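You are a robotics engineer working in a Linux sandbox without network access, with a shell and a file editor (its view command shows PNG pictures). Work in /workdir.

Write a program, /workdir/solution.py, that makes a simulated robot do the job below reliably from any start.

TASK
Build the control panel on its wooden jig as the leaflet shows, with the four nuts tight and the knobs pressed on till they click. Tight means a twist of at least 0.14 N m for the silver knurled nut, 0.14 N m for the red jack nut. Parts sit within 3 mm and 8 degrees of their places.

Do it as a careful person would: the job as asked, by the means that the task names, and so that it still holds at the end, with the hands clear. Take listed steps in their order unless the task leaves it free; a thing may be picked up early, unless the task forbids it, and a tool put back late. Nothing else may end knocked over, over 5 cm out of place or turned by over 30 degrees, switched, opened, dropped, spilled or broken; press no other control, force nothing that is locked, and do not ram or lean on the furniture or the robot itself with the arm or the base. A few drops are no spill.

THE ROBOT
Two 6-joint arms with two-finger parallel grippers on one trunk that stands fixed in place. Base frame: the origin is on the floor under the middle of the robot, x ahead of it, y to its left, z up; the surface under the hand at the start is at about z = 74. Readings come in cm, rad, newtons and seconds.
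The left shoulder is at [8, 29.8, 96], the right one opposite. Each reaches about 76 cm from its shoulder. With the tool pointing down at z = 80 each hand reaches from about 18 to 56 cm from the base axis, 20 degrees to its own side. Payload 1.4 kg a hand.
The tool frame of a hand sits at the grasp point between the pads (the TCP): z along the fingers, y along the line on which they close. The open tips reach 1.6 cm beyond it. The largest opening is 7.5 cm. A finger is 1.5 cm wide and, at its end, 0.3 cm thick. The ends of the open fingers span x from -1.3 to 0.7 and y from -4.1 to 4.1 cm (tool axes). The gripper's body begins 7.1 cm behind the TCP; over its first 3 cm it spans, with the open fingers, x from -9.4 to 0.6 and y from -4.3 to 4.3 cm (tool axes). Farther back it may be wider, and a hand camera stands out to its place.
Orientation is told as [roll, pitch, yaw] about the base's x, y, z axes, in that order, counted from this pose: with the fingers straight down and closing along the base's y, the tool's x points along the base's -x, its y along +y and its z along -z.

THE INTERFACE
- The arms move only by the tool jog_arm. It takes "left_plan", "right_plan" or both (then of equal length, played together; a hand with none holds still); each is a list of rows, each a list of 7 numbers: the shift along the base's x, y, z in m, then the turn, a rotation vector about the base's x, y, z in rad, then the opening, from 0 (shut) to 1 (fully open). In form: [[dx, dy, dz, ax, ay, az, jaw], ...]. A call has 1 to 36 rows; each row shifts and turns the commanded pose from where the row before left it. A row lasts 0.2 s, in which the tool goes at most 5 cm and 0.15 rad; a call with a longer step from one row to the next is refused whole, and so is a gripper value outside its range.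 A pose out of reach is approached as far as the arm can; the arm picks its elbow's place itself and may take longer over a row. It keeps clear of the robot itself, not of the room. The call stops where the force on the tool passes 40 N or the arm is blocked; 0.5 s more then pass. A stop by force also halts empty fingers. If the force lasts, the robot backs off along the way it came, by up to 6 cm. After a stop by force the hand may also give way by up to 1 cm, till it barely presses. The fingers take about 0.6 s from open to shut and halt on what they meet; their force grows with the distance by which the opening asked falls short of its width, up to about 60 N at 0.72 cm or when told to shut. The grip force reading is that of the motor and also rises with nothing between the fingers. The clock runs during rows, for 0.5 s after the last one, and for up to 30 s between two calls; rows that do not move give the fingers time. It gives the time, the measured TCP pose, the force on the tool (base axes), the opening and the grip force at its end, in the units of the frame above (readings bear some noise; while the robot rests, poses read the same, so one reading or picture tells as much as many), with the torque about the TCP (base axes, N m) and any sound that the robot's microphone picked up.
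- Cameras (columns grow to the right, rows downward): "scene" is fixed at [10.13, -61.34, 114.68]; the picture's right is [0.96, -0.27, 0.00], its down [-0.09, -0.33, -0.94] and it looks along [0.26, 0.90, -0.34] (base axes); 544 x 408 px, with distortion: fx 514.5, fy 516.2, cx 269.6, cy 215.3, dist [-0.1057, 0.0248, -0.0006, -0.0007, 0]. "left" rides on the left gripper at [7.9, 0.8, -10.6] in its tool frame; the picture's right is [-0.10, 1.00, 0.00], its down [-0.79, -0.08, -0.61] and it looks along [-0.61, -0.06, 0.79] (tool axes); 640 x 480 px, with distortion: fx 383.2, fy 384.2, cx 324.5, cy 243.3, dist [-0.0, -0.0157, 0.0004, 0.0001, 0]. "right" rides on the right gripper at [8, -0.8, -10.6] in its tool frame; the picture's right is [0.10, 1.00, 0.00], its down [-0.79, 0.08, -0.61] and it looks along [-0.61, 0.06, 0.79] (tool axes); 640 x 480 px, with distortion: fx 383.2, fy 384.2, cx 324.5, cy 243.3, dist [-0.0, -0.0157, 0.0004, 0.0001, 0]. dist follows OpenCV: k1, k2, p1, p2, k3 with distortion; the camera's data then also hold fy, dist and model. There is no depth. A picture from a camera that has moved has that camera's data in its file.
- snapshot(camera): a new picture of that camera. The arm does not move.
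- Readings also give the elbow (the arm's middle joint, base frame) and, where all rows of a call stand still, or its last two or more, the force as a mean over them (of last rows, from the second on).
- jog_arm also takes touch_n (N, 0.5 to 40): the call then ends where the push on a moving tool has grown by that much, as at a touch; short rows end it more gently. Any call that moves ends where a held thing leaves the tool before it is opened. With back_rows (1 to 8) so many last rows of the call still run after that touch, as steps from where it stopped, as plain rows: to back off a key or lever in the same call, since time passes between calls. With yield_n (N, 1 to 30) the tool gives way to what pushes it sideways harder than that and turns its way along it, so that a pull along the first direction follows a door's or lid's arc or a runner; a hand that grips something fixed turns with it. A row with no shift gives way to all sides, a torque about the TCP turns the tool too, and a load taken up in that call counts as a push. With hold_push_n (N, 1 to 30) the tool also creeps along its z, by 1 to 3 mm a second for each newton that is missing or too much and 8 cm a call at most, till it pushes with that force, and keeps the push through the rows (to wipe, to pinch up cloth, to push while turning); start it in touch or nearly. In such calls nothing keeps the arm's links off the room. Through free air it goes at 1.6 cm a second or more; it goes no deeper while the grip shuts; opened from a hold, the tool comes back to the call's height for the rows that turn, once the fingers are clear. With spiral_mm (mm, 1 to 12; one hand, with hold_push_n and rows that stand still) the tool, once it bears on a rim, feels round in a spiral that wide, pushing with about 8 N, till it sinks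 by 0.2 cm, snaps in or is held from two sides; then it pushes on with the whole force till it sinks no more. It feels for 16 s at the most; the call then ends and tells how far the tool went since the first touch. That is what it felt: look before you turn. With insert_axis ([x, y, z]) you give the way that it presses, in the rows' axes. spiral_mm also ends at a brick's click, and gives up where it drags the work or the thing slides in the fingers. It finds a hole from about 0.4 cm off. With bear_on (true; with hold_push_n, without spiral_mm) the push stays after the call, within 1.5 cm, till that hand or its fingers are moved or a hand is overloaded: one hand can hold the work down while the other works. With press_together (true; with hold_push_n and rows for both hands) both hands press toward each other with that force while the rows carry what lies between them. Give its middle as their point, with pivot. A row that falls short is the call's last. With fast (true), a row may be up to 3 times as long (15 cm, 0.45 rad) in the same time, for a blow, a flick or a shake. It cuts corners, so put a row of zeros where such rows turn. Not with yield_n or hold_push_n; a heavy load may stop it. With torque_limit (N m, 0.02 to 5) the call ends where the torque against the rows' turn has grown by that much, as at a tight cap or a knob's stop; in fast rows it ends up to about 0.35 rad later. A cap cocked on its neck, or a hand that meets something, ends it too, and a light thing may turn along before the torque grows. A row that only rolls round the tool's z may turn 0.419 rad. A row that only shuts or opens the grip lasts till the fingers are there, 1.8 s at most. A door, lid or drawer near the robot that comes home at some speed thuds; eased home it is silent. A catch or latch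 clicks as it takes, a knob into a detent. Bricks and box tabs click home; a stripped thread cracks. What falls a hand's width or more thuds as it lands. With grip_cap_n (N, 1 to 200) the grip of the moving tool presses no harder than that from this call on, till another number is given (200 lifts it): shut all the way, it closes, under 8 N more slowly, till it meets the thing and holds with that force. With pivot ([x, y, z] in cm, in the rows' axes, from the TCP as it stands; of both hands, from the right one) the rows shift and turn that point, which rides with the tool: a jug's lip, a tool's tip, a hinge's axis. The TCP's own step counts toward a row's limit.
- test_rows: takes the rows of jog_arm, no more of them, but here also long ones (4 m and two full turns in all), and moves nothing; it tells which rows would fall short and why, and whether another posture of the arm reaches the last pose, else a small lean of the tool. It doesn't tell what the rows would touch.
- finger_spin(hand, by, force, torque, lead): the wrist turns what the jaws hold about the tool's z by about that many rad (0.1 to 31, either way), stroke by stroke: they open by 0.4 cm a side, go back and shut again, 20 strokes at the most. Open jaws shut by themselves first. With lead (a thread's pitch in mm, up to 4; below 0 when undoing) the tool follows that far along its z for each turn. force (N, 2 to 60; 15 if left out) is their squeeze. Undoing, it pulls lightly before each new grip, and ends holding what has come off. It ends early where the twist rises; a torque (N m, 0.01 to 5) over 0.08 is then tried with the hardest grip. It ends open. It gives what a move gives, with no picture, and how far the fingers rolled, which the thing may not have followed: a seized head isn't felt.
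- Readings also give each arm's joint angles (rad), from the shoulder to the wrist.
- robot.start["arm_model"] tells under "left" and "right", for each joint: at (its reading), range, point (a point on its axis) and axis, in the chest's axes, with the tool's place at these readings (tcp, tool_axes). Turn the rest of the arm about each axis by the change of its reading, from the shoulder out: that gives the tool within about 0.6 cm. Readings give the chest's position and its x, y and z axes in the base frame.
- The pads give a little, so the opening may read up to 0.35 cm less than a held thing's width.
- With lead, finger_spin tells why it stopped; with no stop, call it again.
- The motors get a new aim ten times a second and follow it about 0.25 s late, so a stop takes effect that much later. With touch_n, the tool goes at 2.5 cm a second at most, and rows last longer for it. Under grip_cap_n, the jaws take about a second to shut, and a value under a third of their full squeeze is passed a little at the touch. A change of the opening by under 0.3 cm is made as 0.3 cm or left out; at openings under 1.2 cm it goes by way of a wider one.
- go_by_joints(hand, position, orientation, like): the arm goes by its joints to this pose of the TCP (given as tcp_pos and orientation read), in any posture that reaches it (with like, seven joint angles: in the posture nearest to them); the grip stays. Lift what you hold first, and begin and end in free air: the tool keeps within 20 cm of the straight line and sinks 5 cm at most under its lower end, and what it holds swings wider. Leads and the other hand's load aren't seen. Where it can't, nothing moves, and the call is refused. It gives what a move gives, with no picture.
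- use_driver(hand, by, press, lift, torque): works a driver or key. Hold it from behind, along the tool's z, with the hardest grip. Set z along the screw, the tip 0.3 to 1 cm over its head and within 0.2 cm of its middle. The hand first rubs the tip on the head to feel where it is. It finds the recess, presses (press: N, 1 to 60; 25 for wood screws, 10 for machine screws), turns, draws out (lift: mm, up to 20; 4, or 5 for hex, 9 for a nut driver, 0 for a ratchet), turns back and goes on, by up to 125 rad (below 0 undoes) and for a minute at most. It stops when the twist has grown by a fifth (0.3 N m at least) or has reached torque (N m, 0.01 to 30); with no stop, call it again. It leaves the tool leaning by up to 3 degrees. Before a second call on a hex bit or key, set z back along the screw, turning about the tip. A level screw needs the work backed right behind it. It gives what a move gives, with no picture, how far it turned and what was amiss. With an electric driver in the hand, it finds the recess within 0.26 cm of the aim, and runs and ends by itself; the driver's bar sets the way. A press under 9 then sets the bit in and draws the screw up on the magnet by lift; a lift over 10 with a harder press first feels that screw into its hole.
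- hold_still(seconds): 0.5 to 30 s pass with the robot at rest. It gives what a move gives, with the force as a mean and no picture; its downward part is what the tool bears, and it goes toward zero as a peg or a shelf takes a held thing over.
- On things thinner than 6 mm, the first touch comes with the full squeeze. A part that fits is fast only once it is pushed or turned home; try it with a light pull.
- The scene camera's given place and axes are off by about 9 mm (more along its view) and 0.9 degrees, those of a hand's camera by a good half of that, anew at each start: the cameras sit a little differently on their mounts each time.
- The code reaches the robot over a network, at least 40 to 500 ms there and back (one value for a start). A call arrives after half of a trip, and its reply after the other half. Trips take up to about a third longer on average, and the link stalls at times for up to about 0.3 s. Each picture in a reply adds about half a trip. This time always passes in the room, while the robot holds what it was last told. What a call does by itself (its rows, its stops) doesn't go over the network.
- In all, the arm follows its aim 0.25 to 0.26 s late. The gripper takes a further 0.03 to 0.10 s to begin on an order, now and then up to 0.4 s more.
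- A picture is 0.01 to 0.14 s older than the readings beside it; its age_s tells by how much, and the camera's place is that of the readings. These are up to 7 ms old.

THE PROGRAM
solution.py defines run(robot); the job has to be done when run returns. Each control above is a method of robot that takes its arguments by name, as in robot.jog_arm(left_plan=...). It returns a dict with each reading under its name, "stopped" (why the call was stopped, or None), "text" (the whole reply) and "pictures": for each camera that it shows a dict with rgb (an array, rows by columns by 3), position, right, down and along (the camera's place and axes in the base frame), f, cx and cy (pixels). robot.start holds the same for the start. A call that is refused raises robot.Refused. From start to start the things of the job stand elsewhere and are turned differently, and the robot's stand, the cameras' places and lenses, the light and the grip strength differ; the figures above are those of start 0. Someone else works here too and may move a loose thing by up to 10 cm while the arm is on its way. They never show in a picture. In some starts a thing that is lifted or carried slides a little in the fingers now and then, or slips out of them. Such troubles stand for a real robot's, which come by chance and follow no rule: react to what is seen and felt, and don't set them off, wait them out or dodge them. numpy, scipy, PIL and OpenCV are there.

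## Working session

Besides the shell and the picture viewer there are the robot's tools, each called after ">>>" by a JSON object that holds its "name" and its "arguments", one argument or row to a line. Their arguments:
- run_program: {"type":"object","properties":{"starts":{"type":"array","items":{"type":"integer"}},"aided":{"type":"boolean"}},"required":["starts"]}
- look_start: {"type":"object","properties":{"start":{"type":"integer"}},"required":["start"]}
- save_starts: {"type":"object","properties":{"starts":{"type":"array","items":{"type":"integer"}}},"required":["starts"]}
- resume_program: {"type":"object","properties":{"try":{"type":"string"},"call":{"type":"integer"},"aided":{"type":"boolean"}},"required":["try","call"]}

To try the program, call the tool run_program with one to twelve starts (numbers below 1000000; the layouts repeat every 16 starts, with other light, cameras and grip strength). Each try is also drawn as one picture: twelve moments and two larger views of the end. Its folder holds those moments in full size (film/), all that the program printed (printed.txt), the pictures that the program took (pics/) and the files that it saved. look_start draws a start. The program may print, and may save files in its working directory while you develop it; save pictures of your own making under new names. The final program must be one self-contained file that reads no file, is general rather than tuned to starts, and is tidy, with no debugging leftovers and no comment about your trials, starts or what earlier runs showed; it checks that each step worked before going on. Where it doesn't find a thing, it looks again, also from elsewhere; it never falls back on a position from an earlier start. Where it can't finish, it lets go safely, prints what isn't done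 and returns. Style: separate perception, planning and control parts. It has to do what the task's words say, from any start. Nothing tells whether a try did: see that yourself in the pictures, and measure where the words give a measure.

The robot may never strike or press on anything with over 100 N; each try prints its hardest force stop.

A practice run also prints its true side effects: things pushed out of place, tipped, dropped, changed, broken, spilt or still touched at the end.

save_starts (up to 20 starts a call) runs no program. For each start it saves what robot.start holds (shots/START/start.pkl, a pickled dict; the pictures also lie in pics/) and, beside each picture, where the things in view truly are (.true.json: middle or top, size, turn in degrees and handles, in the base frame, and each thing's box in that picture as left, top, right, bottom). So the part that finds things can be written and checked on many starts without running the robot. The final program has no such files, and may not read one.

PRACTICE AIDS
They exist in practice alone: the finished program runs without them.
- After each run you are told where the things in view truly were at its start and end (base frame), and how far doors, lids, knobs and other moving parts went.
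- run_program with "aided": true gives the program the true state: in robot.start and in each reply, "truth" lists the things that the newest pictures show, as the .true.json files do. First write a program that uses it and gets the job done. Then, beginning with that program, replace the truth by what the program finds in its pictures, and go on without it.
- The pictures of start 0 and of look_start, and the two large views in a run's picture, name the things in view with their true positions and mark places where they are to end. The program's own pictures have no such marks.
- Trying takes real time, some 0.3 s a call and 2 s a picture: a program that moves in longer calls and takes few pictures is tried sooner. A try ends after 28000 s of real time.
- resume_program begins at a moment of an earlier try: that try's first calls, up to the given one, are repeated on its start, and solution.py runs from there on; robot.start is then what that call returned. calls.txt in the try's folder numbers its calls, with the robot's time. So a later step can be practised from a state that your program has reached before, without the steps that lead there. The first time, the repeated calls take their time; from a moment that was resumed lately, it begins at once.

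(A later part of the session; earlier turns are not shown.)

```bash
cd /workdir; cat src/40_views.py src/45_parts.py
```

```text
# ======================================================================================
# Perception: pictures and edges
# ======================================================================================

BRIGHT_LEFT, BRIGHT_RIGHT, DARK_LINE, ANY_STEP = 1, -1, 0, 2


@dataclass
class Edges:
    """Points on a model's edges, with direction, look and the group that each belongs to."""
    points: np.ndarray
    directions: np.ndarray
    looks: np.ndarray
    groups: np.ndarray

    @classmethod
    def of(cls, pieces):
        """From pieces (polyline, number of points, look, group)."""
        points, directions = zip(*[along(line, count) for line, count, _, _ in pieces])
        counts = [piece[1] for piece in pieces]
        return cls(np.vstack(points), np.vstack(directions),
                   np.repeat([piece[2] for piece in pieces], counts),
                   np.repeat([piece[3] for piece in pieces], counts))

    def __getitem__(self, chosen):
        return Edges(self.points[chosen], self.directions[chosen], self.looks[chosen], self.groups[chosen])


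class View:
    """A hand camera's picture, with the camera's pose (eye) and the tool's."""

    def __init__(self, shot):
        self.rgb = shot["rgb"].astype(np.float32)
        self.focal = np.array([shot["f"], shot["fy"]])
        self.middle = np.array([shot["cx"], shot["cy"]])
        self.distortion = np.array(shot["dist"], float)
        axes = Rotation.from_matrix(np.array([shot["right"], shot["down"], shot["along"]]).T)
        self.told = pose(axes.as_matrix(), shot["position"])
        self.grey = cv2.GaussianBlur(self.rgb @ np.float32([0.5, 0.5, 0]), (0, 0), 0.6)
        self.free = np.ones(self.grey.shape, np.uint8)
        self.eye = self.tool = np.eye(4)

    def pixels(self, points, eye=None):
        local = carry(inverse(self.eye if eye is None else eye), points)
        depth = np.maximum(local[..., 2], 0.5)
        x, y = local[..., 0] / depth, local[..., 1] / depth
        k1, k2, p1, p2, k3 = self.distortion
        r2 = np.minimum(x * x + y * y, 2.0)
        radial = 1 + r2 * (k1 + r2 * (k2 + r2 * k3))
        bent = [x * radial + 2 * p1 * x * y + p2 * (r2 + 2 * x * x),
                y * radial + p1 * (r2 + 2 * y * y) + 2 * p2 * x * y]
        return np.stack(bent, -1) * self.focal + self.middle

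    @staticmethod
    def sample(image, pixels):
        pixels = pixels.astype(np.float32)
        return cv2.remap(image, pixels[..., 0], pixels[..., 1], cv2.INTER_LINEAR, borderMode=cv2.BORDER_REPLICATE)

    def sees(self, pixels, rim=3):
        size = np.array(self.grey.shape[::-1])
        index = np.clip(np.round(pixels), 0, size - 1).astype(int)
        inside = ((pixels > rim) & (pixels < size - 1 - rim)).all(-1)
        return inside & (self.free[index[..., 1], index[..., 0]] > 0)

    def mask_fingers(self, mount, opening):
        self.free[:] = 1
        self.free[375:] = 0
        heights = np.array([1.6, 0.24, -1.1, -2.2, -3.5, -7.1])
        back, thick = finger_section(heights)
        for side in (1, -1):
            corners = np.array([[(x, side * (opening / 2 + y), z) for x in (b, FINGER_FRONT) for y in (0, t)]
                                for z, b, t in zip(heights, back, thick)])
            pixels = np.round(self.pixels(corners, mount)).astype(np.int32)
            for k in range(len(heights) - 1):
                cv2.fillConvexPoly(self.free, cv2.convexHull(pixels[k:k + 2].reshape(-1, 2)), 0)
        self.free = cv2.erode(self.free, np.ones((7, 7), np.uint8))

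    def project(self, edges, eye):
        """Edge points in the picture and the normals to their left."""
        pixels = self.pixels(edges.points, eye)
        ahead = unit(self.pixels(edges.points + 0.02 * edges.directions, eye) - pixels)
        return pixels, np.stack([ahead[:, 1], -ahead[:, 0]], -1)

    def search(self, pixels, normals, looks, reach):
        """The best matching edge within reach of each pixel along its normal, and its strength."""
        steps = np.arange(-reach - 3, reach + 3.01, 0.5)
        spots = pixels[:, None] + steps[None, :, None] * normals[:, None]
        sideways = normals[:, None, ::-1] * [1, -1]
        if (looks == ANY_STEP).all():
            line = sum(self.sample(self.rgb, spots + k * sideways) for k in (-1, 0, 1)) / 3
            response = norm(line[:, 8:-4] - line[:, 4:-8]) * 0.75
        else:
            line = sum(self.sample(self.grey, spots + k * sideways) for k in (-1, 0, 1)) / 3
            response = np.where(looks[:, None] == DARK_LINE, (line[:, 2:-10] + line[:, 10:-2]) / 2 - line[:, 6:-6],
                                (line[:, 8:-4] - line[:, 4:-8]) * looks[:, None])
        steps = steps[7:-7]
        peaks = (response[:, 1:-1] >= response[:, 2:]) & (response[:, 1:-1] >= response[:, :-2])
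        best = np.argmax(peaks * response[:, 1:-1] * np.exp(-0.8 * (steps / reach) ** 2), 1)
        row = np.arange(len(best))
        before, top, after = (response[row, best + k] for k in range(3))
        found = peaks[row, best] & (top > 0)
        offset = steps[best] + 0.25 * (before - after) / np.minimum(before - 2 * top + after, -1e-6) * found
        return pixels + offset[:, None] * normals, np.where(found, top, 0)


@dataclass
class Fit:
    """The outcome of laying a model's edges on pictures."""
    frame: np.ndarray
    values: np.ndarray
    information: np.ndarray
    groups: np.ndarray
    matched: np.ndarray

    def share(self, *groups):
        chosen = np.isin(self.groups, groups) if groups else np.ones(len(self.groups), bool)
        return self.matched[chosen].sum() / (chosen.sum() + 2)


def fit_edges(views, edges_in, frame_of, information, reaches, guess=None, strong=40.0):
    """Moves a model till its edges lie on those in the views.

    frame_of(values) is the model's pose, with values zero by prior; edges_in(view, frame, reach)
    gives the edges to look for. Bright things bleed over their edges, so a swell is fitted too.
    """
    count = len(information)
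    values = np.r_[np.zeros(count) if guess is None else guess, 0.0]
    prior = np.pad(information, (0, 1))
    prior[-1, -1] = 0.3 ** -2
    for reach in reaches:
        frame, found = frame_of(values[:count]), []
        for view in views:
            edges = edges_in(view, frame, reach)
            pixels, normals = view.project(edges, inverse(frame) @ view.eye)
            seen = view.sees(pixels)
            if seen.sum() >= 4:
                edges, normals = edges[seen], normals[seen]
                found.append((view, edges, normals) + view.search(pixels[seen], normals, edges.looks, reach))
        if not found:
            return Fit(frame, values[:count], information, np.zeros(0, int), np.zeros(0, bool))
        strength = np.concatenate([entry[4] for entry in found])
        weights = np.clip(strength / strong, 0, 1) ** 2 * (strength > 0.2 * strong)

        def misfit(trial):
            back = inverse(frame_of(trial[:count]))
            return np.concatenate([((view.pixels(edges.points, back @ view.eye) - targets) * normals).sum(1)
                                   - trial[-1] * (edges.looks % 2 * edges.looks)
                                   for view, edges, normals, targets, _ in found])

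        values, total = least_squares(misfit, values, 0 * values, prior, weights, max(0.7, 0.6 * reach))
    matched = (np.abs(misfit(values)) < 0.9) & (weights > 0.08)
    return Fit(frame_of(values[:count]), values[:count], inverse(inverse(total)[:count, :count]),
               np.concatenate([entry[1].groups for entry in found]), matched)


# ======================================================================================
# Perception: the fingers and the jig
# ======================================================================================

def finger_edges(opening):
    """The outline of both fingers as their own camera sees it, in the tool's frame."""
    pieces = []
    back, thick = FINGER_BACK[:4], FINGER_THICKNESS[:4]
    lines = [([(FINGER_FRONT, 0.05, TIP), (FINGER_FRONT, thick[0][0] - 0.05, TIP)], 8),
             ([(back[0][0], 0, TIP), (FINGER_FRONT - 0.05, 0, TIP)], 8)]
    for k in range(3):
        lines.append(([(x, 0, z) for x, z in (back[k + 1], back[k])], 12))
        lines.append(([(FINGER_FRONT, y, z) for y, z in thick[k:k + 2]], 16))
    for side in (1, -1):
        pieces += [((np.array(line) + [0, opening / 2 + 0.013, 0]) * [1, side, 1], count, side, side)
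                   for line, count in lines]
    return Edges.of(pieces)


def find_mount(view, nominal):
    """How the camera sits on the hand, from a picture of the open fingers."""
    edges = finger_edges(FULL_OPENING)
    information = spread([0.4] * 3, [0.006] * 3)
    view.eye = nominal
    pixels, normals = view.project(edges, nominal)
    image = cv2.GaussianBlur(np.log(view.rgb.max(2) + 20), (0, 0), 1.5)
    slides = np.stack(np.meshgrid(*[np.arange(-52, 53, 1.5)] * 2), -1).reshape(-1, 1, 2)
    near_tip = edges.points[:, 2] > 0.3
    for side in (1, -1):
        own = edges.groups == side
        outward = 4 * normals[own] * edges.looks[own, None]
        step = view.sample(image, pixels[own] + slides + outward) - view.sample(image, pixels[own] + slides - outward)
        pixels[own] += slides[(step.clip(-0.7, 0.7) @ (1 + 2 * near_tip[own])).argmax()]
    guess, _ = least_squares(lambda six: (view.pixels(edges.points, twist(six) @ nominal) - pixels)[near_tip].ravel() / 4,
                             np.zeros(6), np.zeros(6), information, rounds=3)
    return fit_edges([view], lambda *_: edges, lambda six: inverse(twist(six)), information, (8, 5, 3, 2, 2), guess, 30)


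OUTLINE, LETTERS, FIRST_POCKET = 0, 1, 2


def jig_edges():
    (long_x, long_y), pieces = JIG_HALF, []
    inner = JIG_HALF - JIG_CORNER
    for k, corner in enumerate([(1, 1), (-1, 1), (-1, -1), (1, -1)]):
        pieces.append((arc(inner * corner, JIG_CORNER, k * np.pi / 2, (k + 1) * np.pi / 2), 4, BRIGHT_LEFT, OUTLINE))
    for side in (1, -1):
        pieces.append((side * np.array([(long_x, -inner[1]), (long_x, inner[1])]), 80, BRIGHT_LEFT, OUTLINE))
        pieces.append((side * np.array([(inner[0], long_y), (-inner[0], long_y)]), 30, BRIGHT_LEFT, OUTLINE))
    for k, ((x, y, _), radius, strokes) in enumerate(zip(POCKETS, POCKET_RADII, LABELS)):
        half, end = SLOT_HALF_WIDTH, x - SLOT_LENGTH
        sweep, neck = np.pi - np.arcsin(half / radius) - 0.1, x - np.sqrt(radius ** 2 - half ** 2) - 0.1
        rim = [(arc((x, y), radius, -sweep, sweep), 28), ([(neck, y + half), (end + 0.1, y + half)], 7),
               ([(end, y + half - 0.1), (end, y - half + 0.1)], 7), ([(end + 0.1, y - half), (neck, y - half)], 7)]
        pieces += [(line, count, BRIGHT_RIGHT, FIRST_POCKET + k) for line, count in rim]
        for stroke in map(np.array, strokes):
            pieces.append((np.c_[LABEL_X + stroke[:, 1], y - stroke[:, 0]], 12 if len(stroke) > 2 else 4,
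                           DARK_LINE, LETTERS))
    return Edges.of(pieces)


JIG_EDGES = jig_edges()


def track_jig(view, doubt, covers=(), strict=False):
    """Corrects the view's pose on the jig's edges. Gives the tool's covariance, or None."""
    tool, eye = view.tool, view.eye
    shown = JIG_EDGES[~hidden(JIG_EDGES.points, eye[:3, 3], covers, margin=0.15)]

    def edges_in(_view, _frame, reach):
        return shown[(shown.groups == OUTLINE) | (reach < 5) | ((shown.groups != LETTERS) & (reach < 8))]

    def frame_of(six):
        return tool @ inverse(twist(six)) @ inverse(tool)

    pixels = 383 * doubt / norm(eye[:3, 3])
    reaches = [reach for reach in (32, 20, 12, 7) if reach < 3.5 * pixels] + [4, 3, 2]
    fit = fit_edges([view], edges_in, frame_of, spread([doubt] * 3, [0.06 * doubt] * 3), reaches)
    inner = fit.share(*range(LETTERS, FIRST_POCKET + 4))
    if fit.matched.sum() < 70 or fit.share(OUTLINE) < 0.55 or inner < 0.4:
        return None
    if strict and (fit.matched.sum() < 220 or fit.share(LETTERS) < 0.45):
        return None
    view.eye, view.tool = inverse(fit.frame) @ eye, inverse(fit.frame) @ tool
    return inverse(fit.information)


def jig_guesses(view):
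    """Poses, in the view's frame of reference, where a block of wood of the jig's size lies on the mat."""
    cell = 0.3
    ground = np.stack(np.meshgrid(np.arange(-25, 30, cell), np.arange(-40, 40, cell), [TABLE / 2], indexing="ij"), -1)
    ground = ground[:, :, 0]
    pixels = view.pixels(ground)
    seen, colour = view.sees(pixels), view.sample(view.rgb, pixels)
    if seen.sum() < 2000:
        return []
    warmth = (colour[..., 0] - colour[..., 2]) / (colour[..., 0] + colour[..., 2] + 20)
    wood = np.clip((warmth - np.percentile(warmth[seen], 8) - 0.08) / 0.12, 0, 1)
    wood = ((2 * wood - 1) * seen).astype(np.float32)
    grid = np.stack(np.meshgrid(np.arange(-36, 37) * cell, np.arange(-48, 49) * cell, indexing="ij"), -1)
    yaws, scores = np.radians(np.arange(-27, 28, 3)), []
    for yaw in yaws:
        beyond = (np.abs(grid @ turn_about(2, yaw)[:2, :2]) - JIG_HALF).max(-1)
        inside, around = beyond < 0, (beyond > 0.6) & (beyond < 2.6)
        means = [cv2.filter2D(wood, -1, (part / part.sum()).astype(np.float32), borderType=cv2.BORDER_CONSTANT)
                 for part in (inside, around)]
        scores.append(means[0].clip(0) * (-means[1]).clip(0))
    scores, guesses = np.array(scores), []
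    while len(guesses) < 3 and scores.max() > 0.12:
        k, i, j = np.unravel_index(scores.argmax(), scores.shape)
        guesses.append(upright(np.r_[ground[i, j, :2], 0], yaws[k]))
        scores[:, max(i - 8, 0):i + 9, max(j - 8, 0):j + 9] = 0
    return guesses


def find_jig(view):
    """Looks for the jig anywhere in the view; as track_jig."""
    eye, tool = view.eye, view.tool
    for guess in jig_guesses(view):
        view.eye, view.tool = inverse(guess) @ eye, inverse(guess) @ tool
        covariance = track_jig(view, 1.5, strict=True)
        if covariance is not None:
            return covariance
    view.eye, view.tool = eye, tool
    return None


# ======================================================================================
# Perception: the loose parts
# ======================================================================================

FIRST_HOLE, FLANK, TAB_EDGE = 4, 10, 11


def fixed_edges(kind):
    """The edges of a part that don't depend on where it is seen from."""
    if kind is PLATE:
        body = kind.solids[0]
        wide, narrow = body.middle[1] + body.half[1], body.middle[1] - body.half[1]
        flare = np.arcsin(body.taper)
        head = arc((0, wide), body.radius + body.taper * body.half[1], -flare, np.pi + flare)
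        tail = arc((0, narrow), body.radius - body.taper * body.half[1], np.pi + flare, 2 * np.pi - flare)
        lines = [(head, 30, 0), (tail, 24, 1), ([head[-1], tail[0]], 50, 2), ([tail[-1], head[0]], 50, 3)]
        lines += [(arc(hole, 0.51), 16, FIRST_HOLE + k) for k, hole in enumerate(PLATE_HOLES)]
    else:
        lines = [(arc((0, 0), radius, z=z), 36 if radius > 0.6 else 20, k) for k, (radius, z) in enumerate(kind.rings)]
    if kind.has_tab:
        lines += [([(-1.0, y, 0.31), (-2.05, y, 0.31)], 5, TAB_EDGE) for y in (0.8, -0.8)]
        for y in (-0.552, 0, 0.552):
            lines += [([(-1.7, y + s, 0.43), (-2.3, y + s, 0.43)], 3, TAB_EDGE) for s in (0.15, -0.15)]
            lines += [([(x, y - 0.07, 0.43), (x, y + 0.07, 0.43)], 2, TAB_EDGE) for x in (-1.645, -2.355)]
    looks = {0: BRIGHT_RIGHT, 1: BRIGHT_LEFT} if kind is KNOB else {}
    return Edges.of([(line, count, looks.get(group, ANY_STEP), group) for line, count, group in lines])


ROUND_KINDS = (VOLUME, TONE, JACK, SILVER_NUT, RED_NUT, KNOB)
FIXED_EDGES = {kind: fixed_edges(kind) for kind in ROUND_KINDS + (PLATE,)}


def part_edges(kind, frame, eye, covers=()):
    """The edges of a part that can be seen from the eye."""
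    local = carry(inverse(frame), eye)
    edges, flanks = FIXED_EDGES[kind], []
    for solid in kind.solids:
        if solid.half == (0, 0) and solid.high - solid.low > 0.35 and norm(local[:2]) > 2:
            swing = np.arccos(solid.radius / norm(local[:2]))
            for angle, look in zip(np.arctan2(local[1], local[0]) + np.array([swing, -swing]), (BRIGHT_RIGHT, BRIGHT_LEFT)):
                spot = solid.radius * np.cos(angle), solid.radius * np.sin(angle)
                flanks.append(([spot + (solid.low,), spot + (solid.high,)], 6, look if kind is KNOB else ANY_STEP, FLANK))
    if flanks:
        edges = Edges(*(np.concatenate(pair) for pair in zip(vars(edges).values(), vars(Edges.of(flanks)).values())))
    if kind is PLATE:
        outward = np.cross(edges.directions, UP) * np.where(edges.groups < FIRST_HOLE, 1, -1)[:, None]
        side_shows = ((local - edges.points) * outward).sum(1) > 0
        edges = replace(edges, points=edges.points - np.outer(side_shows, UP) * PLATE_THICKNESS * 0.6)
    else:
        edges = edges[~hidden(edges.points, local, [Thing(kind)], margin=-0.02)]
    return edges[~hidden(carry(frame, edges.points), eye, covers, margin=0.05)]


def fit_part(kind, frame, views, information, reaches, covers=(), strong=40.0):
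    """Fits a part's pose; the prior is on its shift and turn in its own frame."""
    return fit_edges(views, lambda view, now, _: part_edges(kind, now, view.eye[:3, 3], covers),
                     lambda six: frame @ twist(six), information, reaches, strong=strong)
```

```bash
cd /workdir; cat src/50_search.py src/60_planning.py
```

```text
# ======================================================================================
# Perception: searching the table
# ======================================================================================

CELL = 0.1
GROUND = np.stack(np.meshgrid(np.arange(-21, 21, CELL), np.arange(-28, 28, CELL), [0], indexing="ij"), -1)[:, :, 0]
MAT = np.array([(x, y, TABLE) for x in range(-16, 17) for y in range(-19, 20) if abs(x) > 5 or abs(y) > 11])
SIGNATURES = {VOLUME: ((1.2, 1.4, 0.7), (0.435, 2.0, 0.3)), JACK: ((0.99, 1.4, 0.5), (0.465, 2.0, 0.25), (0.272, 2.0, 0.25)),
              SILVER_NUT: ((0.85, 0.8, 0.55), (0.467, 0.8, 0.45)), RED_NUT: ((1.05, 0.8, 0.55), (0.467, 0.8, 0.45)),
              KNOB: ((1.346, 0.05, 0.45), (0.711, 2.0, 0.55))}  # rings: radius, height, weight


class Overhead:
    """A view seen from straight above, level by level, as the way its edges run."""

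    def __init__(self, view):
        self.view, self.levels = view, {}
        self.image = np.log(cv2.GaussianBlur(view.rgb, (0, 0), 0.6) + 25)

    def level(self, height):
        """Cosine and sine of twice the edges' direction, faded out where there is no edge."""
        if height not in self.levels:
            pixels = self.view.pixels(GROUND + [0, 0, TABLE + height])
            image, seen = self.view.sample(self.image, pixels), self.view.sees(pixels)
            dy, dx = cv2.Sobel(image, -1, 1, 0), cv2.Sobel(image, -1, 0, 1)
            scale = seen / ((dx * dx + dy * dy).sum(-1) + 0.5)
            self.levels[height] = [(part.sum(-1) * scale).astype(np.float32) for part in (dx * dx - dy * dy, 2 * dx * dy)]
        return self.levels[height]

    def ring(self, radius, height):
        """For each cell, how clearly a ring shows around it, from -1 to 1."""
        span = int(radius / CELL) + 3
        x, y = np.mgrid[-span:span + 1, -span:span + 1] * CELL
        band, angle = np.exp(-0.5 * ((np.hypot(x, y) - radius) / 0.05) ** 2), 2 * np.arctan2(y, x)
        return sum(cv2.filter2D(part, -1, (band * wave / band.sum()).astype(np.float32))
                   for part, wave in zip(self.level(height), (np.cos(angle), np.sin(angle))))


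def clearness(view, points, covers, around=1.0):
    """How well the view shows things at these places, from 0 to 1."""
    eye = view.eye[:3, 3]
    seen = np.mean([view.sees(view.pixels(points + around * np.array(side))) for side in
                    ((1, 0, 0), (-1, 0, 0), (0, 1, 0), (0, -1, 0))], 0) ** 3
    away = norm(eye - points)
    steep = np.clip((eye[2] - points[:, 2]) / away, 0, 1)
    return seen * ~hidden(points, eye, covers, 0.2) * steep ** 3 * np.minimum(26 / away, 1) ** 2


def fused(views, maps, covers, height):
    """The mean of the views' maps, each counted by how well it shows the place."""
    coarse = GROUND[2::5, 2::5] + [0, 0, TABLE + height]
    weights = [cv2.resize(clearness(view, coarse.reshape(-1, 3), covers).reshape(coarse.shape[:2]),
                          GROUND.shape[1::-1]) for view in views]
    slop = np.ones((3, 3), np.uint8)
    return [sum(weight * cv2.dilate(one, slop) for weight, one in zip(weights, column)) / (sum(weights) + 0.15)
            for column in zip(*maps)]


def peaks(score, least, apart):
    """Cells at which the score is highest, best first."""
    score = score.copy()
    while score.max() > least:
        cell = np.unravel_index(score.argmax(), score.shape)
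        yield cell
        cv2.circle(score, (int(cell[1]), int(cell[0])), int(apart / CELL), 0, -1)


def tab_heading(kind, frame, views):
    """The heading at which the part's tab best explains the edges around it."""
    tab = FIXED_EDGES[kind][FIXED_EDGES[kind].groups == TAB_EDGE]
    yaws = np.radians(np.arange(0, 360, 5))
    turns = np.swapaxes(turn_about(2, yaws), 1, 2)
    points, directions = (tab.points @ turns).reshape(-1, 3), (tab.directions @ turns).reshape(-1, 3)
    edges, total, count = Edges(points, directions, np.full(len(points), ANY_STEP), None), 0, 8
    for view in views:
        eye = inverse(frame) @ view.eye
        pixels, normals = view.project(edges, eye)
        seen = view.sees(pixels) & ~kind.solids[0].blocks(points, eye[:3, 3], 0.05)
        strength = np.minimum(view.search(pixels, normals, edges.looks, 2)[1], 70)
        total, count = total + (strength * seen).reshape(len(yaws), -1).sum(1), count + seen.reshape(len(yaws), -1).sum(1)
    return wrap(heading(frame) + yaws[np.argmax(total / count)])


def tint(kind, frame, view):
    """How much redder and how much bluer than the mat a part's broadest face is, as logarithms."""
    face = arc((0, 0), (kind.rings[1][0] + 0.46) / 2, z=kind.rings[1][1])
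    face = face[~hidden(face, carry(inverse(frame), view.eye[:3, 3]), [Thing(kind)], -0.02)]
    mat = view.pixels(MAT)
    if view.sees(mat).sum() < 20 or not len(face):
        return np.zeros(2)
    colours = [np.median(view.sample(view.rgb, pixels[None])[0], 0) + 10
               for pixels in (view.pixels(carry(frame, face)), mat[view.sees(mat)])]
    red, green, blue = np.log(colours[0] / colours[1])
    return np.array([red - green, blue - red])


def clearest(views, points, covers, most):
    """The views that show these places best."""
    marks = np.array([clearness(view, points, covers).mean() for view in views])
    return [views[k] for k in np.argsort(-marks)[:most] if marks[k] > max(0.3 * marks.max(), 0.01)]


def measure_part(kind, place, views, covers, doubt=0.2):
    """Fits an upright part to each view. Gives its mean pose and the share of its edges that were found."""
    frame = upright(place)
    if kind.has_tab:
        frame = upright(place, tab_heading(kind, frame, views))
    information = spread(doubt, doubt, 0.02, 0.003, 0.003, 0.08 if kind.has_tab else 0.001)
    fits = [fit_part(kind, frame, [view], information, (4, 3, 2), covers) for view in views]
    trust = [fit.share() ** 4 * (3 if view.on_jig else 1) + 1e-6 for fit, view in zip(fits, views)]
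    values = np.average([fit.values for fit in fits], 0, trust) * [1, 1, 0, 0, 0, 1]
    return frame @ twist(values), np.mean([fit.share() for fit in fits])


def name_part(place, kinds, views, covers):
    """The part that stands at a place, if one does."""
    views = clearest(views, place[None] + [0, 0, 0.8], covers, 3)
    if not views:
        return None
    kind, frame, share = max(((kind, *measure_part(kind, place, views, covers)) for kind in kinds), key=lambda one: one[2])
    if share < 0.53:
        return None
    if kind is not KNOB:
        red, blue = np.mean([tint(kind, frame, view) for view in views], 0)
        if (kind is RED_NUT) != (red > 0.45):
            return None
        if kind is VOLUME and blue > 0.12:
            kind = TONE
    return Thing(kind, frame)


def measure_plate(frames, views, covers, reaches=(12, 7, 4, 3, 2)):
    """The best fit of the plate, begun from each of these poses."""
    return max((fit_part(PLATE, frame, views, spread(0.5, 0.5, 0.5, 0.12, 0.2, 0.08), reaches, covers) for frame in frames),
               key=Fit.share)


def find_plate(holes, views, covers):
    """The plate, from a map of where its holes may be."""
    holes = cv2.dilate(holes.astype(np.float32), np.ones((3, 3), np.uint8))
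    best, yaws = np.zeros(holes.shape), np.zeros(holes.shape)
    for yaw in np.radians(np.arange(-90, 90, 1.5)):
        offsets = carry(upright((0, 0, 0), yaw), PLATE_HOLES) / CELL
        row = sum(cv2.warpAffine(holes, np.array([[1, 0, -dy], [0, 1, -dx]]), holes.shape[::-1]) for dx, dy, _ in offsets) / 4
        yaws[row > best], best = yaw, np.maximum(row, best)
    fits = []
    for cell in islice(peaks(best, 0.2, 2.0), 4):
        place = GROUND[cell] + [0, 0, TABLE + 0.9]
        chosen = clearest(views, carry(upright(place, yaws[cell]), PLATE_HOLES), covers, 4)
        fits.append(measure_plate([upright(place, yaws[cell] + end) @ twist([0, 0, 0, 0, roll, 0])
                                   for end in (0, np.pi) for roll in (0, 0.3, -0.3)], chosen, covers))
        if fits[-1].share() > 0.9:
            break
    fit = max(fits, key=Fit.share, default=None)
    return Thing(PLATE, settled(PLATE, fit.frame)) if fit and fit.share() > 0.5 else None


def search_table(views, covers, with_plate):
    """The loose things that the views show."""
    maps = []
    for overhead in map(Overhead, views):
        maps.append([sum(weight * overhead.ring(radius, z) for radius, z, weight in rings) for rings in SIGNATURES.values()]
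                    + [overhead.ring(0.51, z) for z in (0.2, 0.8, 1.4) if with_plate])
    scores = np.array(fused(views, maps, covers, 0.8))
    plate = find_plate(scores[len(SIGNATURES):].max(0), views, covers) if with_plate else None
    found, scores = [plate] if plate else [], scores[:len(SIGNATURES)]
    for cell in peaks(scores.max(0), 0.2, 1.3):
        place, own = GROUND[cell] + [0, 0, TABLE], scores[:, cell[0], cell[1]]
        if all(thing.distance(place[None] + [0, 0, 0.3])[0] > 0.5 for thing in found + covers):
            part = name_part(place, [kind for kind, one in zip(SIGNATURES, own) if one > 0.6 * own.max()], views, covers + found)
            found += [part] if part else []
    return found


# ======================================================================================
# Perception: closer looks
# ======================================================================================

FAINT = 25.0  # the contrast that will do for an edge in the hand's shadow


def settled(kind, frame):
    """A measured pose, made exact if the thing rests flat on the table, and never sunk into it."""
    heights = carry(frame, [(x, y, 0) for x in (-1.8, 1.8) for y in (-7, 7)])[:, 2] if kind is PLATE else frame[2, 3:]
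    heights = heights - lying(kind, TABLE * UP, 0)[2, 3]
    if heights.max() < 0.3:
        return lying(kind, np.r_[frame[:2, 3], TABLE], heading(frame))
    return shift(z=max(0.0, -heights.min())) @ frame


def measure_again(thing, view, covers):
    """The best fit of a loose thing near where it was last seen."""
    if thing.kind is PLATE:
        information = spread(0.3, 0.3, 0.08, 0.02, 0.05, 0.04)
    else:
        information = spread(0.3, 0.3, 0.04, 0.003, 0.003, 0.06 if thing.kind.has_tab else 0.001)
    return max((fit_part(thing.kind, thing.frame, [view], information, reaches, covers, FAINT)
                for reaches in ((6, 4, 3, 2), (14, 8, 5, 3, 2))), key=Fit.share)


def measure_held(kind, held, view, covers):
    """The best fit of a thing between the fingers; the pads leave it free only in their own plane."""
    axes = np.kron(np.eye(2), turn_about(2, np.arctan2(-held[1, 0], held[1, 1])))

    def fit_from(start, doubt, reaches):
        information = spread(0.15 * doubt, 0.04, 0.06 * doubt, 0.01 + 0.03 * (kind is PLATE), 0.03 * doubt,
                             0.08 if kind.has_tab or kind is PLATE else 0.001)
        fits = [fit_part(kind, start @ upright((0, 0, 0), yaw), [view], axes @ information @ axes.T, reaches, covers, FAINT)
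                for yaw in ((0, -0.14, 0.14, -0.28, 0.28) if kind.has_tab else (0,))]
        marks = [fit.matched[fit.groups == TAB_EDGE].sum() - 0.55 * (fit.groups == TAB_EDGE).sum() for fit in fits]
        return fits[np.argmax(marks)] if max(marks) > max(marks[0], 0) + 4 else fits[0]

    unmoved = fit_from(view.tool @ held, 1, (5, 3, 2, 2))
    if unmoved.share() > 0.72:
        return unmoved
    slides = (0, 0.35, -0.35, 0.7, -0.7) + (1.1, -1.1, 1.5, -1.5) * (kind is PLATE)
    slid = max((fit_from(view.tool @ shift(x=x) @ held, 3, (10, 6, 3, 2, 2)) for x in slides), key=Fit.share)
    return slid if slid.share() > unmoved.share() + 0.12 else unmoved


def measure_seated(kind, seat, view, covers, heights=(0.0,)):
    """The best fit of a thing at its seat or, by one of these heights, above it."""
    information = spread(0.06, 0.06, 0.15, 0.03, 0.03, 0.05 if kind.has_tab or kind is PLATE else 0.001)
    return max((fit_part(kind, shift(z=z) @ seat, [view], information, (5, 3, 2, 2), covers) for z in heights), key=Fit.share)


# ======================================================================================
# Planning: room, ways and viewpoints
# ======================================================================================

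LEAFLET_FOOT, LEAFLET_LEAN = 18.5, 0.49
NEIGHBOURS = Kind("neighbouring work", (Solid(0, TABLE, 0.6, (9.5, 10), (0.5, -36.3)),
                                        Solid(0, TABLE, 8.0, (25, 10), (0, 44))))
SHELF = Kind("robot's shelf", (Solid(0, 79.5, 86.0, (16.5, 60)),))
TRAVEL_HEIGHT, TALLEST = 1.8, 10.5
YAWS = np.radians(np.arange(-180, 180, 10))


def hand_spheres(opening):
    """The hand as spheres (x, y, z, radius) in the tool's frame, padded more the farther from the tips."""
    spheres = [(8.6, 0, -11.6, 3.2), (-4.4, 0, -16.6, 5.5)]
    spheres += [(x, y, z, 0.6) for x in np.linspace(-9.4, 0.6, 5) for y in (-4.3, 0, 4.3) for z in (-7.1, -10.1)]
    for z in (1.6, 1.15, 0.6, 0.0, -0.8, -1.8, -3.2, -5.0):
        back, thick = finger_section(z)
        spheres += [(x, side * (opening / 2 + y), z, 0.04 * (TIP - z)) for side in (1, -1) for y in (0, thick)
                    for x in np.linspace(back, FINGER_FRONT, 3 + int(-back))]
    return np.array(spheres)


# What the robot keeps clear of itself, at the pose that it reads: camera, body and the open hand's outline.
GUARDED = np.array([(8.0, 0, -10.7), (-4.4, 0, -8.5)]
                   + [(-9.5, y, z) for y in (-5.7, 5.7) for z in (-4.5, -7, -10)]
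                   + [(x, y * side, z) for side in (1, -1) for end in ((4.0, TIP), (4.3, -11))
                      for y, z in np.linspace((6.2, -5.2), end, 8) for x in (FINGER_FRONT, finger_section(z)[0])])


def guard_room(linkage, q):
    """How far the hand is from where the robot would stop it: at its shelf, or at its own upper arm."""
    tools, places = linkage.forward(q)
    points = GUARDED @ np.swapaxes(tools[:, :3, :3], 1, 2) + tools[:, None, :3, 3]
    to_shelf = SHELF.solids[0].distance(points)
    lumps, upper_arm = points[:, :2] - places[:, None, 0], (places[:, 1] - places[:, 0])[:, None]
    part = np.clip((lumps * upper_arm).sum(-1, keepdims=True) / UPPER_ARM ** 2, 0, 1)
    to_arm = norm(lumps - part * upper_arm) - [8.4, 13.8]
    return np.min([to_shelf.min(1), to_shelf[:, 0] - 3.2, to_arm.min(1)], 0)


def thing_spheres(kind, held):
    """A held thing's outline as spheres in the tool's frame."""
    points = FIXED_EDGES[kind].points[::3]
    return np.c_[carry(held, points), np.zeros(len(points))]


class Bench:
    """What is known to be on the table."""

    def __init__(self):
        self.jig, self.rest = Thing(JIG), Thing(REST)
        self.fixed = [self.jig, self.rest, Thing(NEIGHBOURS)]
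        self.shelf = Thing(SHELF)
        self.loose, self.fitted = [], []
        self.whim, self.chance = 0.0, np.random.default_rng(0)

    def varied(self, costs):
        """Costs with some chance in them, so that a new attempt differs from the one before."""
        return costs + self.whim * self.chance.random(np.shape(costs))

    def things(self, but=()):
        return [thing for thing in self.fixed + self.loose + self.fitted if thing not in but]

    def room(self, tools, spheres, but=(), enough=1.2):
        """For each tool pose, the least gap between the spheres and anything else; below 0 if they meet."""
        points = spheres[:, :3] @ np.swapaxes(tools[:, :3, :3], 1, 2) + tools[:, None, :3, 3]
        radii, height = np.broadcast_to(spheres[:, 3], points.shape[:2]), points[..., 2] - TABLE
        gaps = (LEAFLET_FOOT - points[..., 0]) * np.cos(LEAFLET_LEAN) + height * np.sin(LEAFLET_LEAN)
        gaps = np.minimum(gaps, self.shelf.distance(points)) - radii
        gaps[height - radii < -0.06] = -1
        low = height - radii < TALLEST + enough
        points, radii, low_gaps = points[low], radii[low], gaps[low]
        for thing in self.things(but):
            near = np.abs(points[:, 1] - thing.place[1]) < thing.kind.extent + radii + enough
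            near[near] = np.abs(points[near, 0] - thing.place[0]) < thing.kind.extent + radii[near] + enough
            low_gaps[near] = np.minimum(low_gaps[near], thing.distance(points[near]) - radii[near])
        gaps[low] = low_gaps
        return np.minimum(gaps.min(1), enough)


def raised(tool, spheres, height):
    """The tool's pose, lifted if need be till the spheres are above the height."""
    return shift(z=max(0.0, height - (carry(tool, spheres[:, :3])[:, 2] - spheres[:, 3]).min())) @ tool


def eased(linkage, start, end, step=3.8):
    """Joint rows from start to end that begin and finish gently."""
    for count in range(1, 200):
        part = np.linspace(0, 1, count + 1)
        way = start + (end - start) * (part - 0.12 * np.sin(2 * np.pi * part))[:, None]
        poses = linkage.forward(way)[0]
        steps = untwist(inverse(poses[:-1]) @ poses[1:])
        if norm(steps[:, :3]).max() < min(step, 0.8 * count) and norm(steps[:, 3:]).max() < 0.135:
            return way[1:]


def free_room(bench, arm, q, spheres, but=()):
    """The room at each of these joint readings; below 0 also where the arm can't or won't go there."""
    room = np.minimum(guard_room(arm.linkage, q) + 0.3, bench.room(arm.calibration.forward(q)[0], spheres, but))
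    return np.where(((q > JOINT_LOW) & (q < JOINT_HIGH)).all(1), room, -1)


def plan_way(bench, arm, goal, spheres, but=()):
    """Joint rows up, across and down to the goal, as low as leaves room; None if there is no way."""
    calibration, ends = arm.calibration, np.array([arm.q, arm.joints_for(goal[None])[0]])
    need = np.minimum(0.6, free_room(bench, arm, ends, spheres, but) - 0.1)
    for detour in (0, 1, 2):
        for height in TRAVEL_HEIGHT + np.array([0, 1.2, 2.4, 3.4, 5, 8]):
            tops = [raised(tool, spheres, height) for tool in (arm.tool, goal)]
            if detour:
                outward = [shift(x=np.clip(-4 - top[0, 3], -3 * detour, 3 * detour)) @ top for top in tops]
                tops = [tops[0], outward[0], outward[1], tops[1]]
            corners = np.clip(calibration.backward(np.array(tops)), JOINT_LOW + 0.01, JOINT_HIGH - 0.01)
            across = np.vstack([np.linspace(a, b, 2 + int(25 * np.abs(b - a).max())) for a, b in zip(corners, corners[1:])])
            gone = np.abs(across[:, None] - ends).max(-1)
            if (free_room(bench, arm, across, spheres, but) > np.minimum(0.6, (need + gone).min(1))).all():
                corners = [ends[0], *corners, ends[1]]
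                return np.vstack([eased(arm.linkage, a, b) for k, (a, b) in enumerate(zip(corners, corners[1:]))
                                  if k == len(corners) - 2 or np.abs(b - a).max() > 0.003])
    return None


def behind_shelf(bench, eyes, place):
    """For each place of the camera, whether the robot's shelf hides this place from it."""
    sight = place + np.linspace(0, 1, 20)[:, None] * (eyes[..., None, :] - place)
    return bench.shelf.distance(sight).min(-1) < 0.4


def viewpoints(bench, arm, target, distance):
    """Tool poses from which the camera has the target clear of the fingers, and what speaks against each."""
    yaws, tilts = (grid.ravel() for grid in np.meshgrid(YAWS, np.radians(np.arange(-10, 36, 5))))
    axes = hand_turn(yaws, tilts)
    eyes = target - distance * axes @ [-0.39, 0, 0.92]
    tools = pose(axes, eyes - axes @ arm.linkage.mount[:3, 3])
    q = arm.calibration.backward(tools)
    good = (arm.calibration.slack(q) > 0.05) & (tools[:, 2, 3] > TRAVEL_HEIGHT + 2)
    good[good] = free_room(bench, arm, q[good], hand_spheres(FULL_OPENING)) > 1.0
    costs = 2 * tilts + 0.25 * np.abs(q[:, 5]) + np.abs(q[:, 4] - np.pi / 2)
    for nearer, weight in ((0, 3), (0.8, 1.5), (3, 0.4), (5.5, 0.4)):
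        costs[good] += weight * behind_shelf(bench, eyes[good], target - [nearer, 0, 0])
    return tools[good], costs[good]
```

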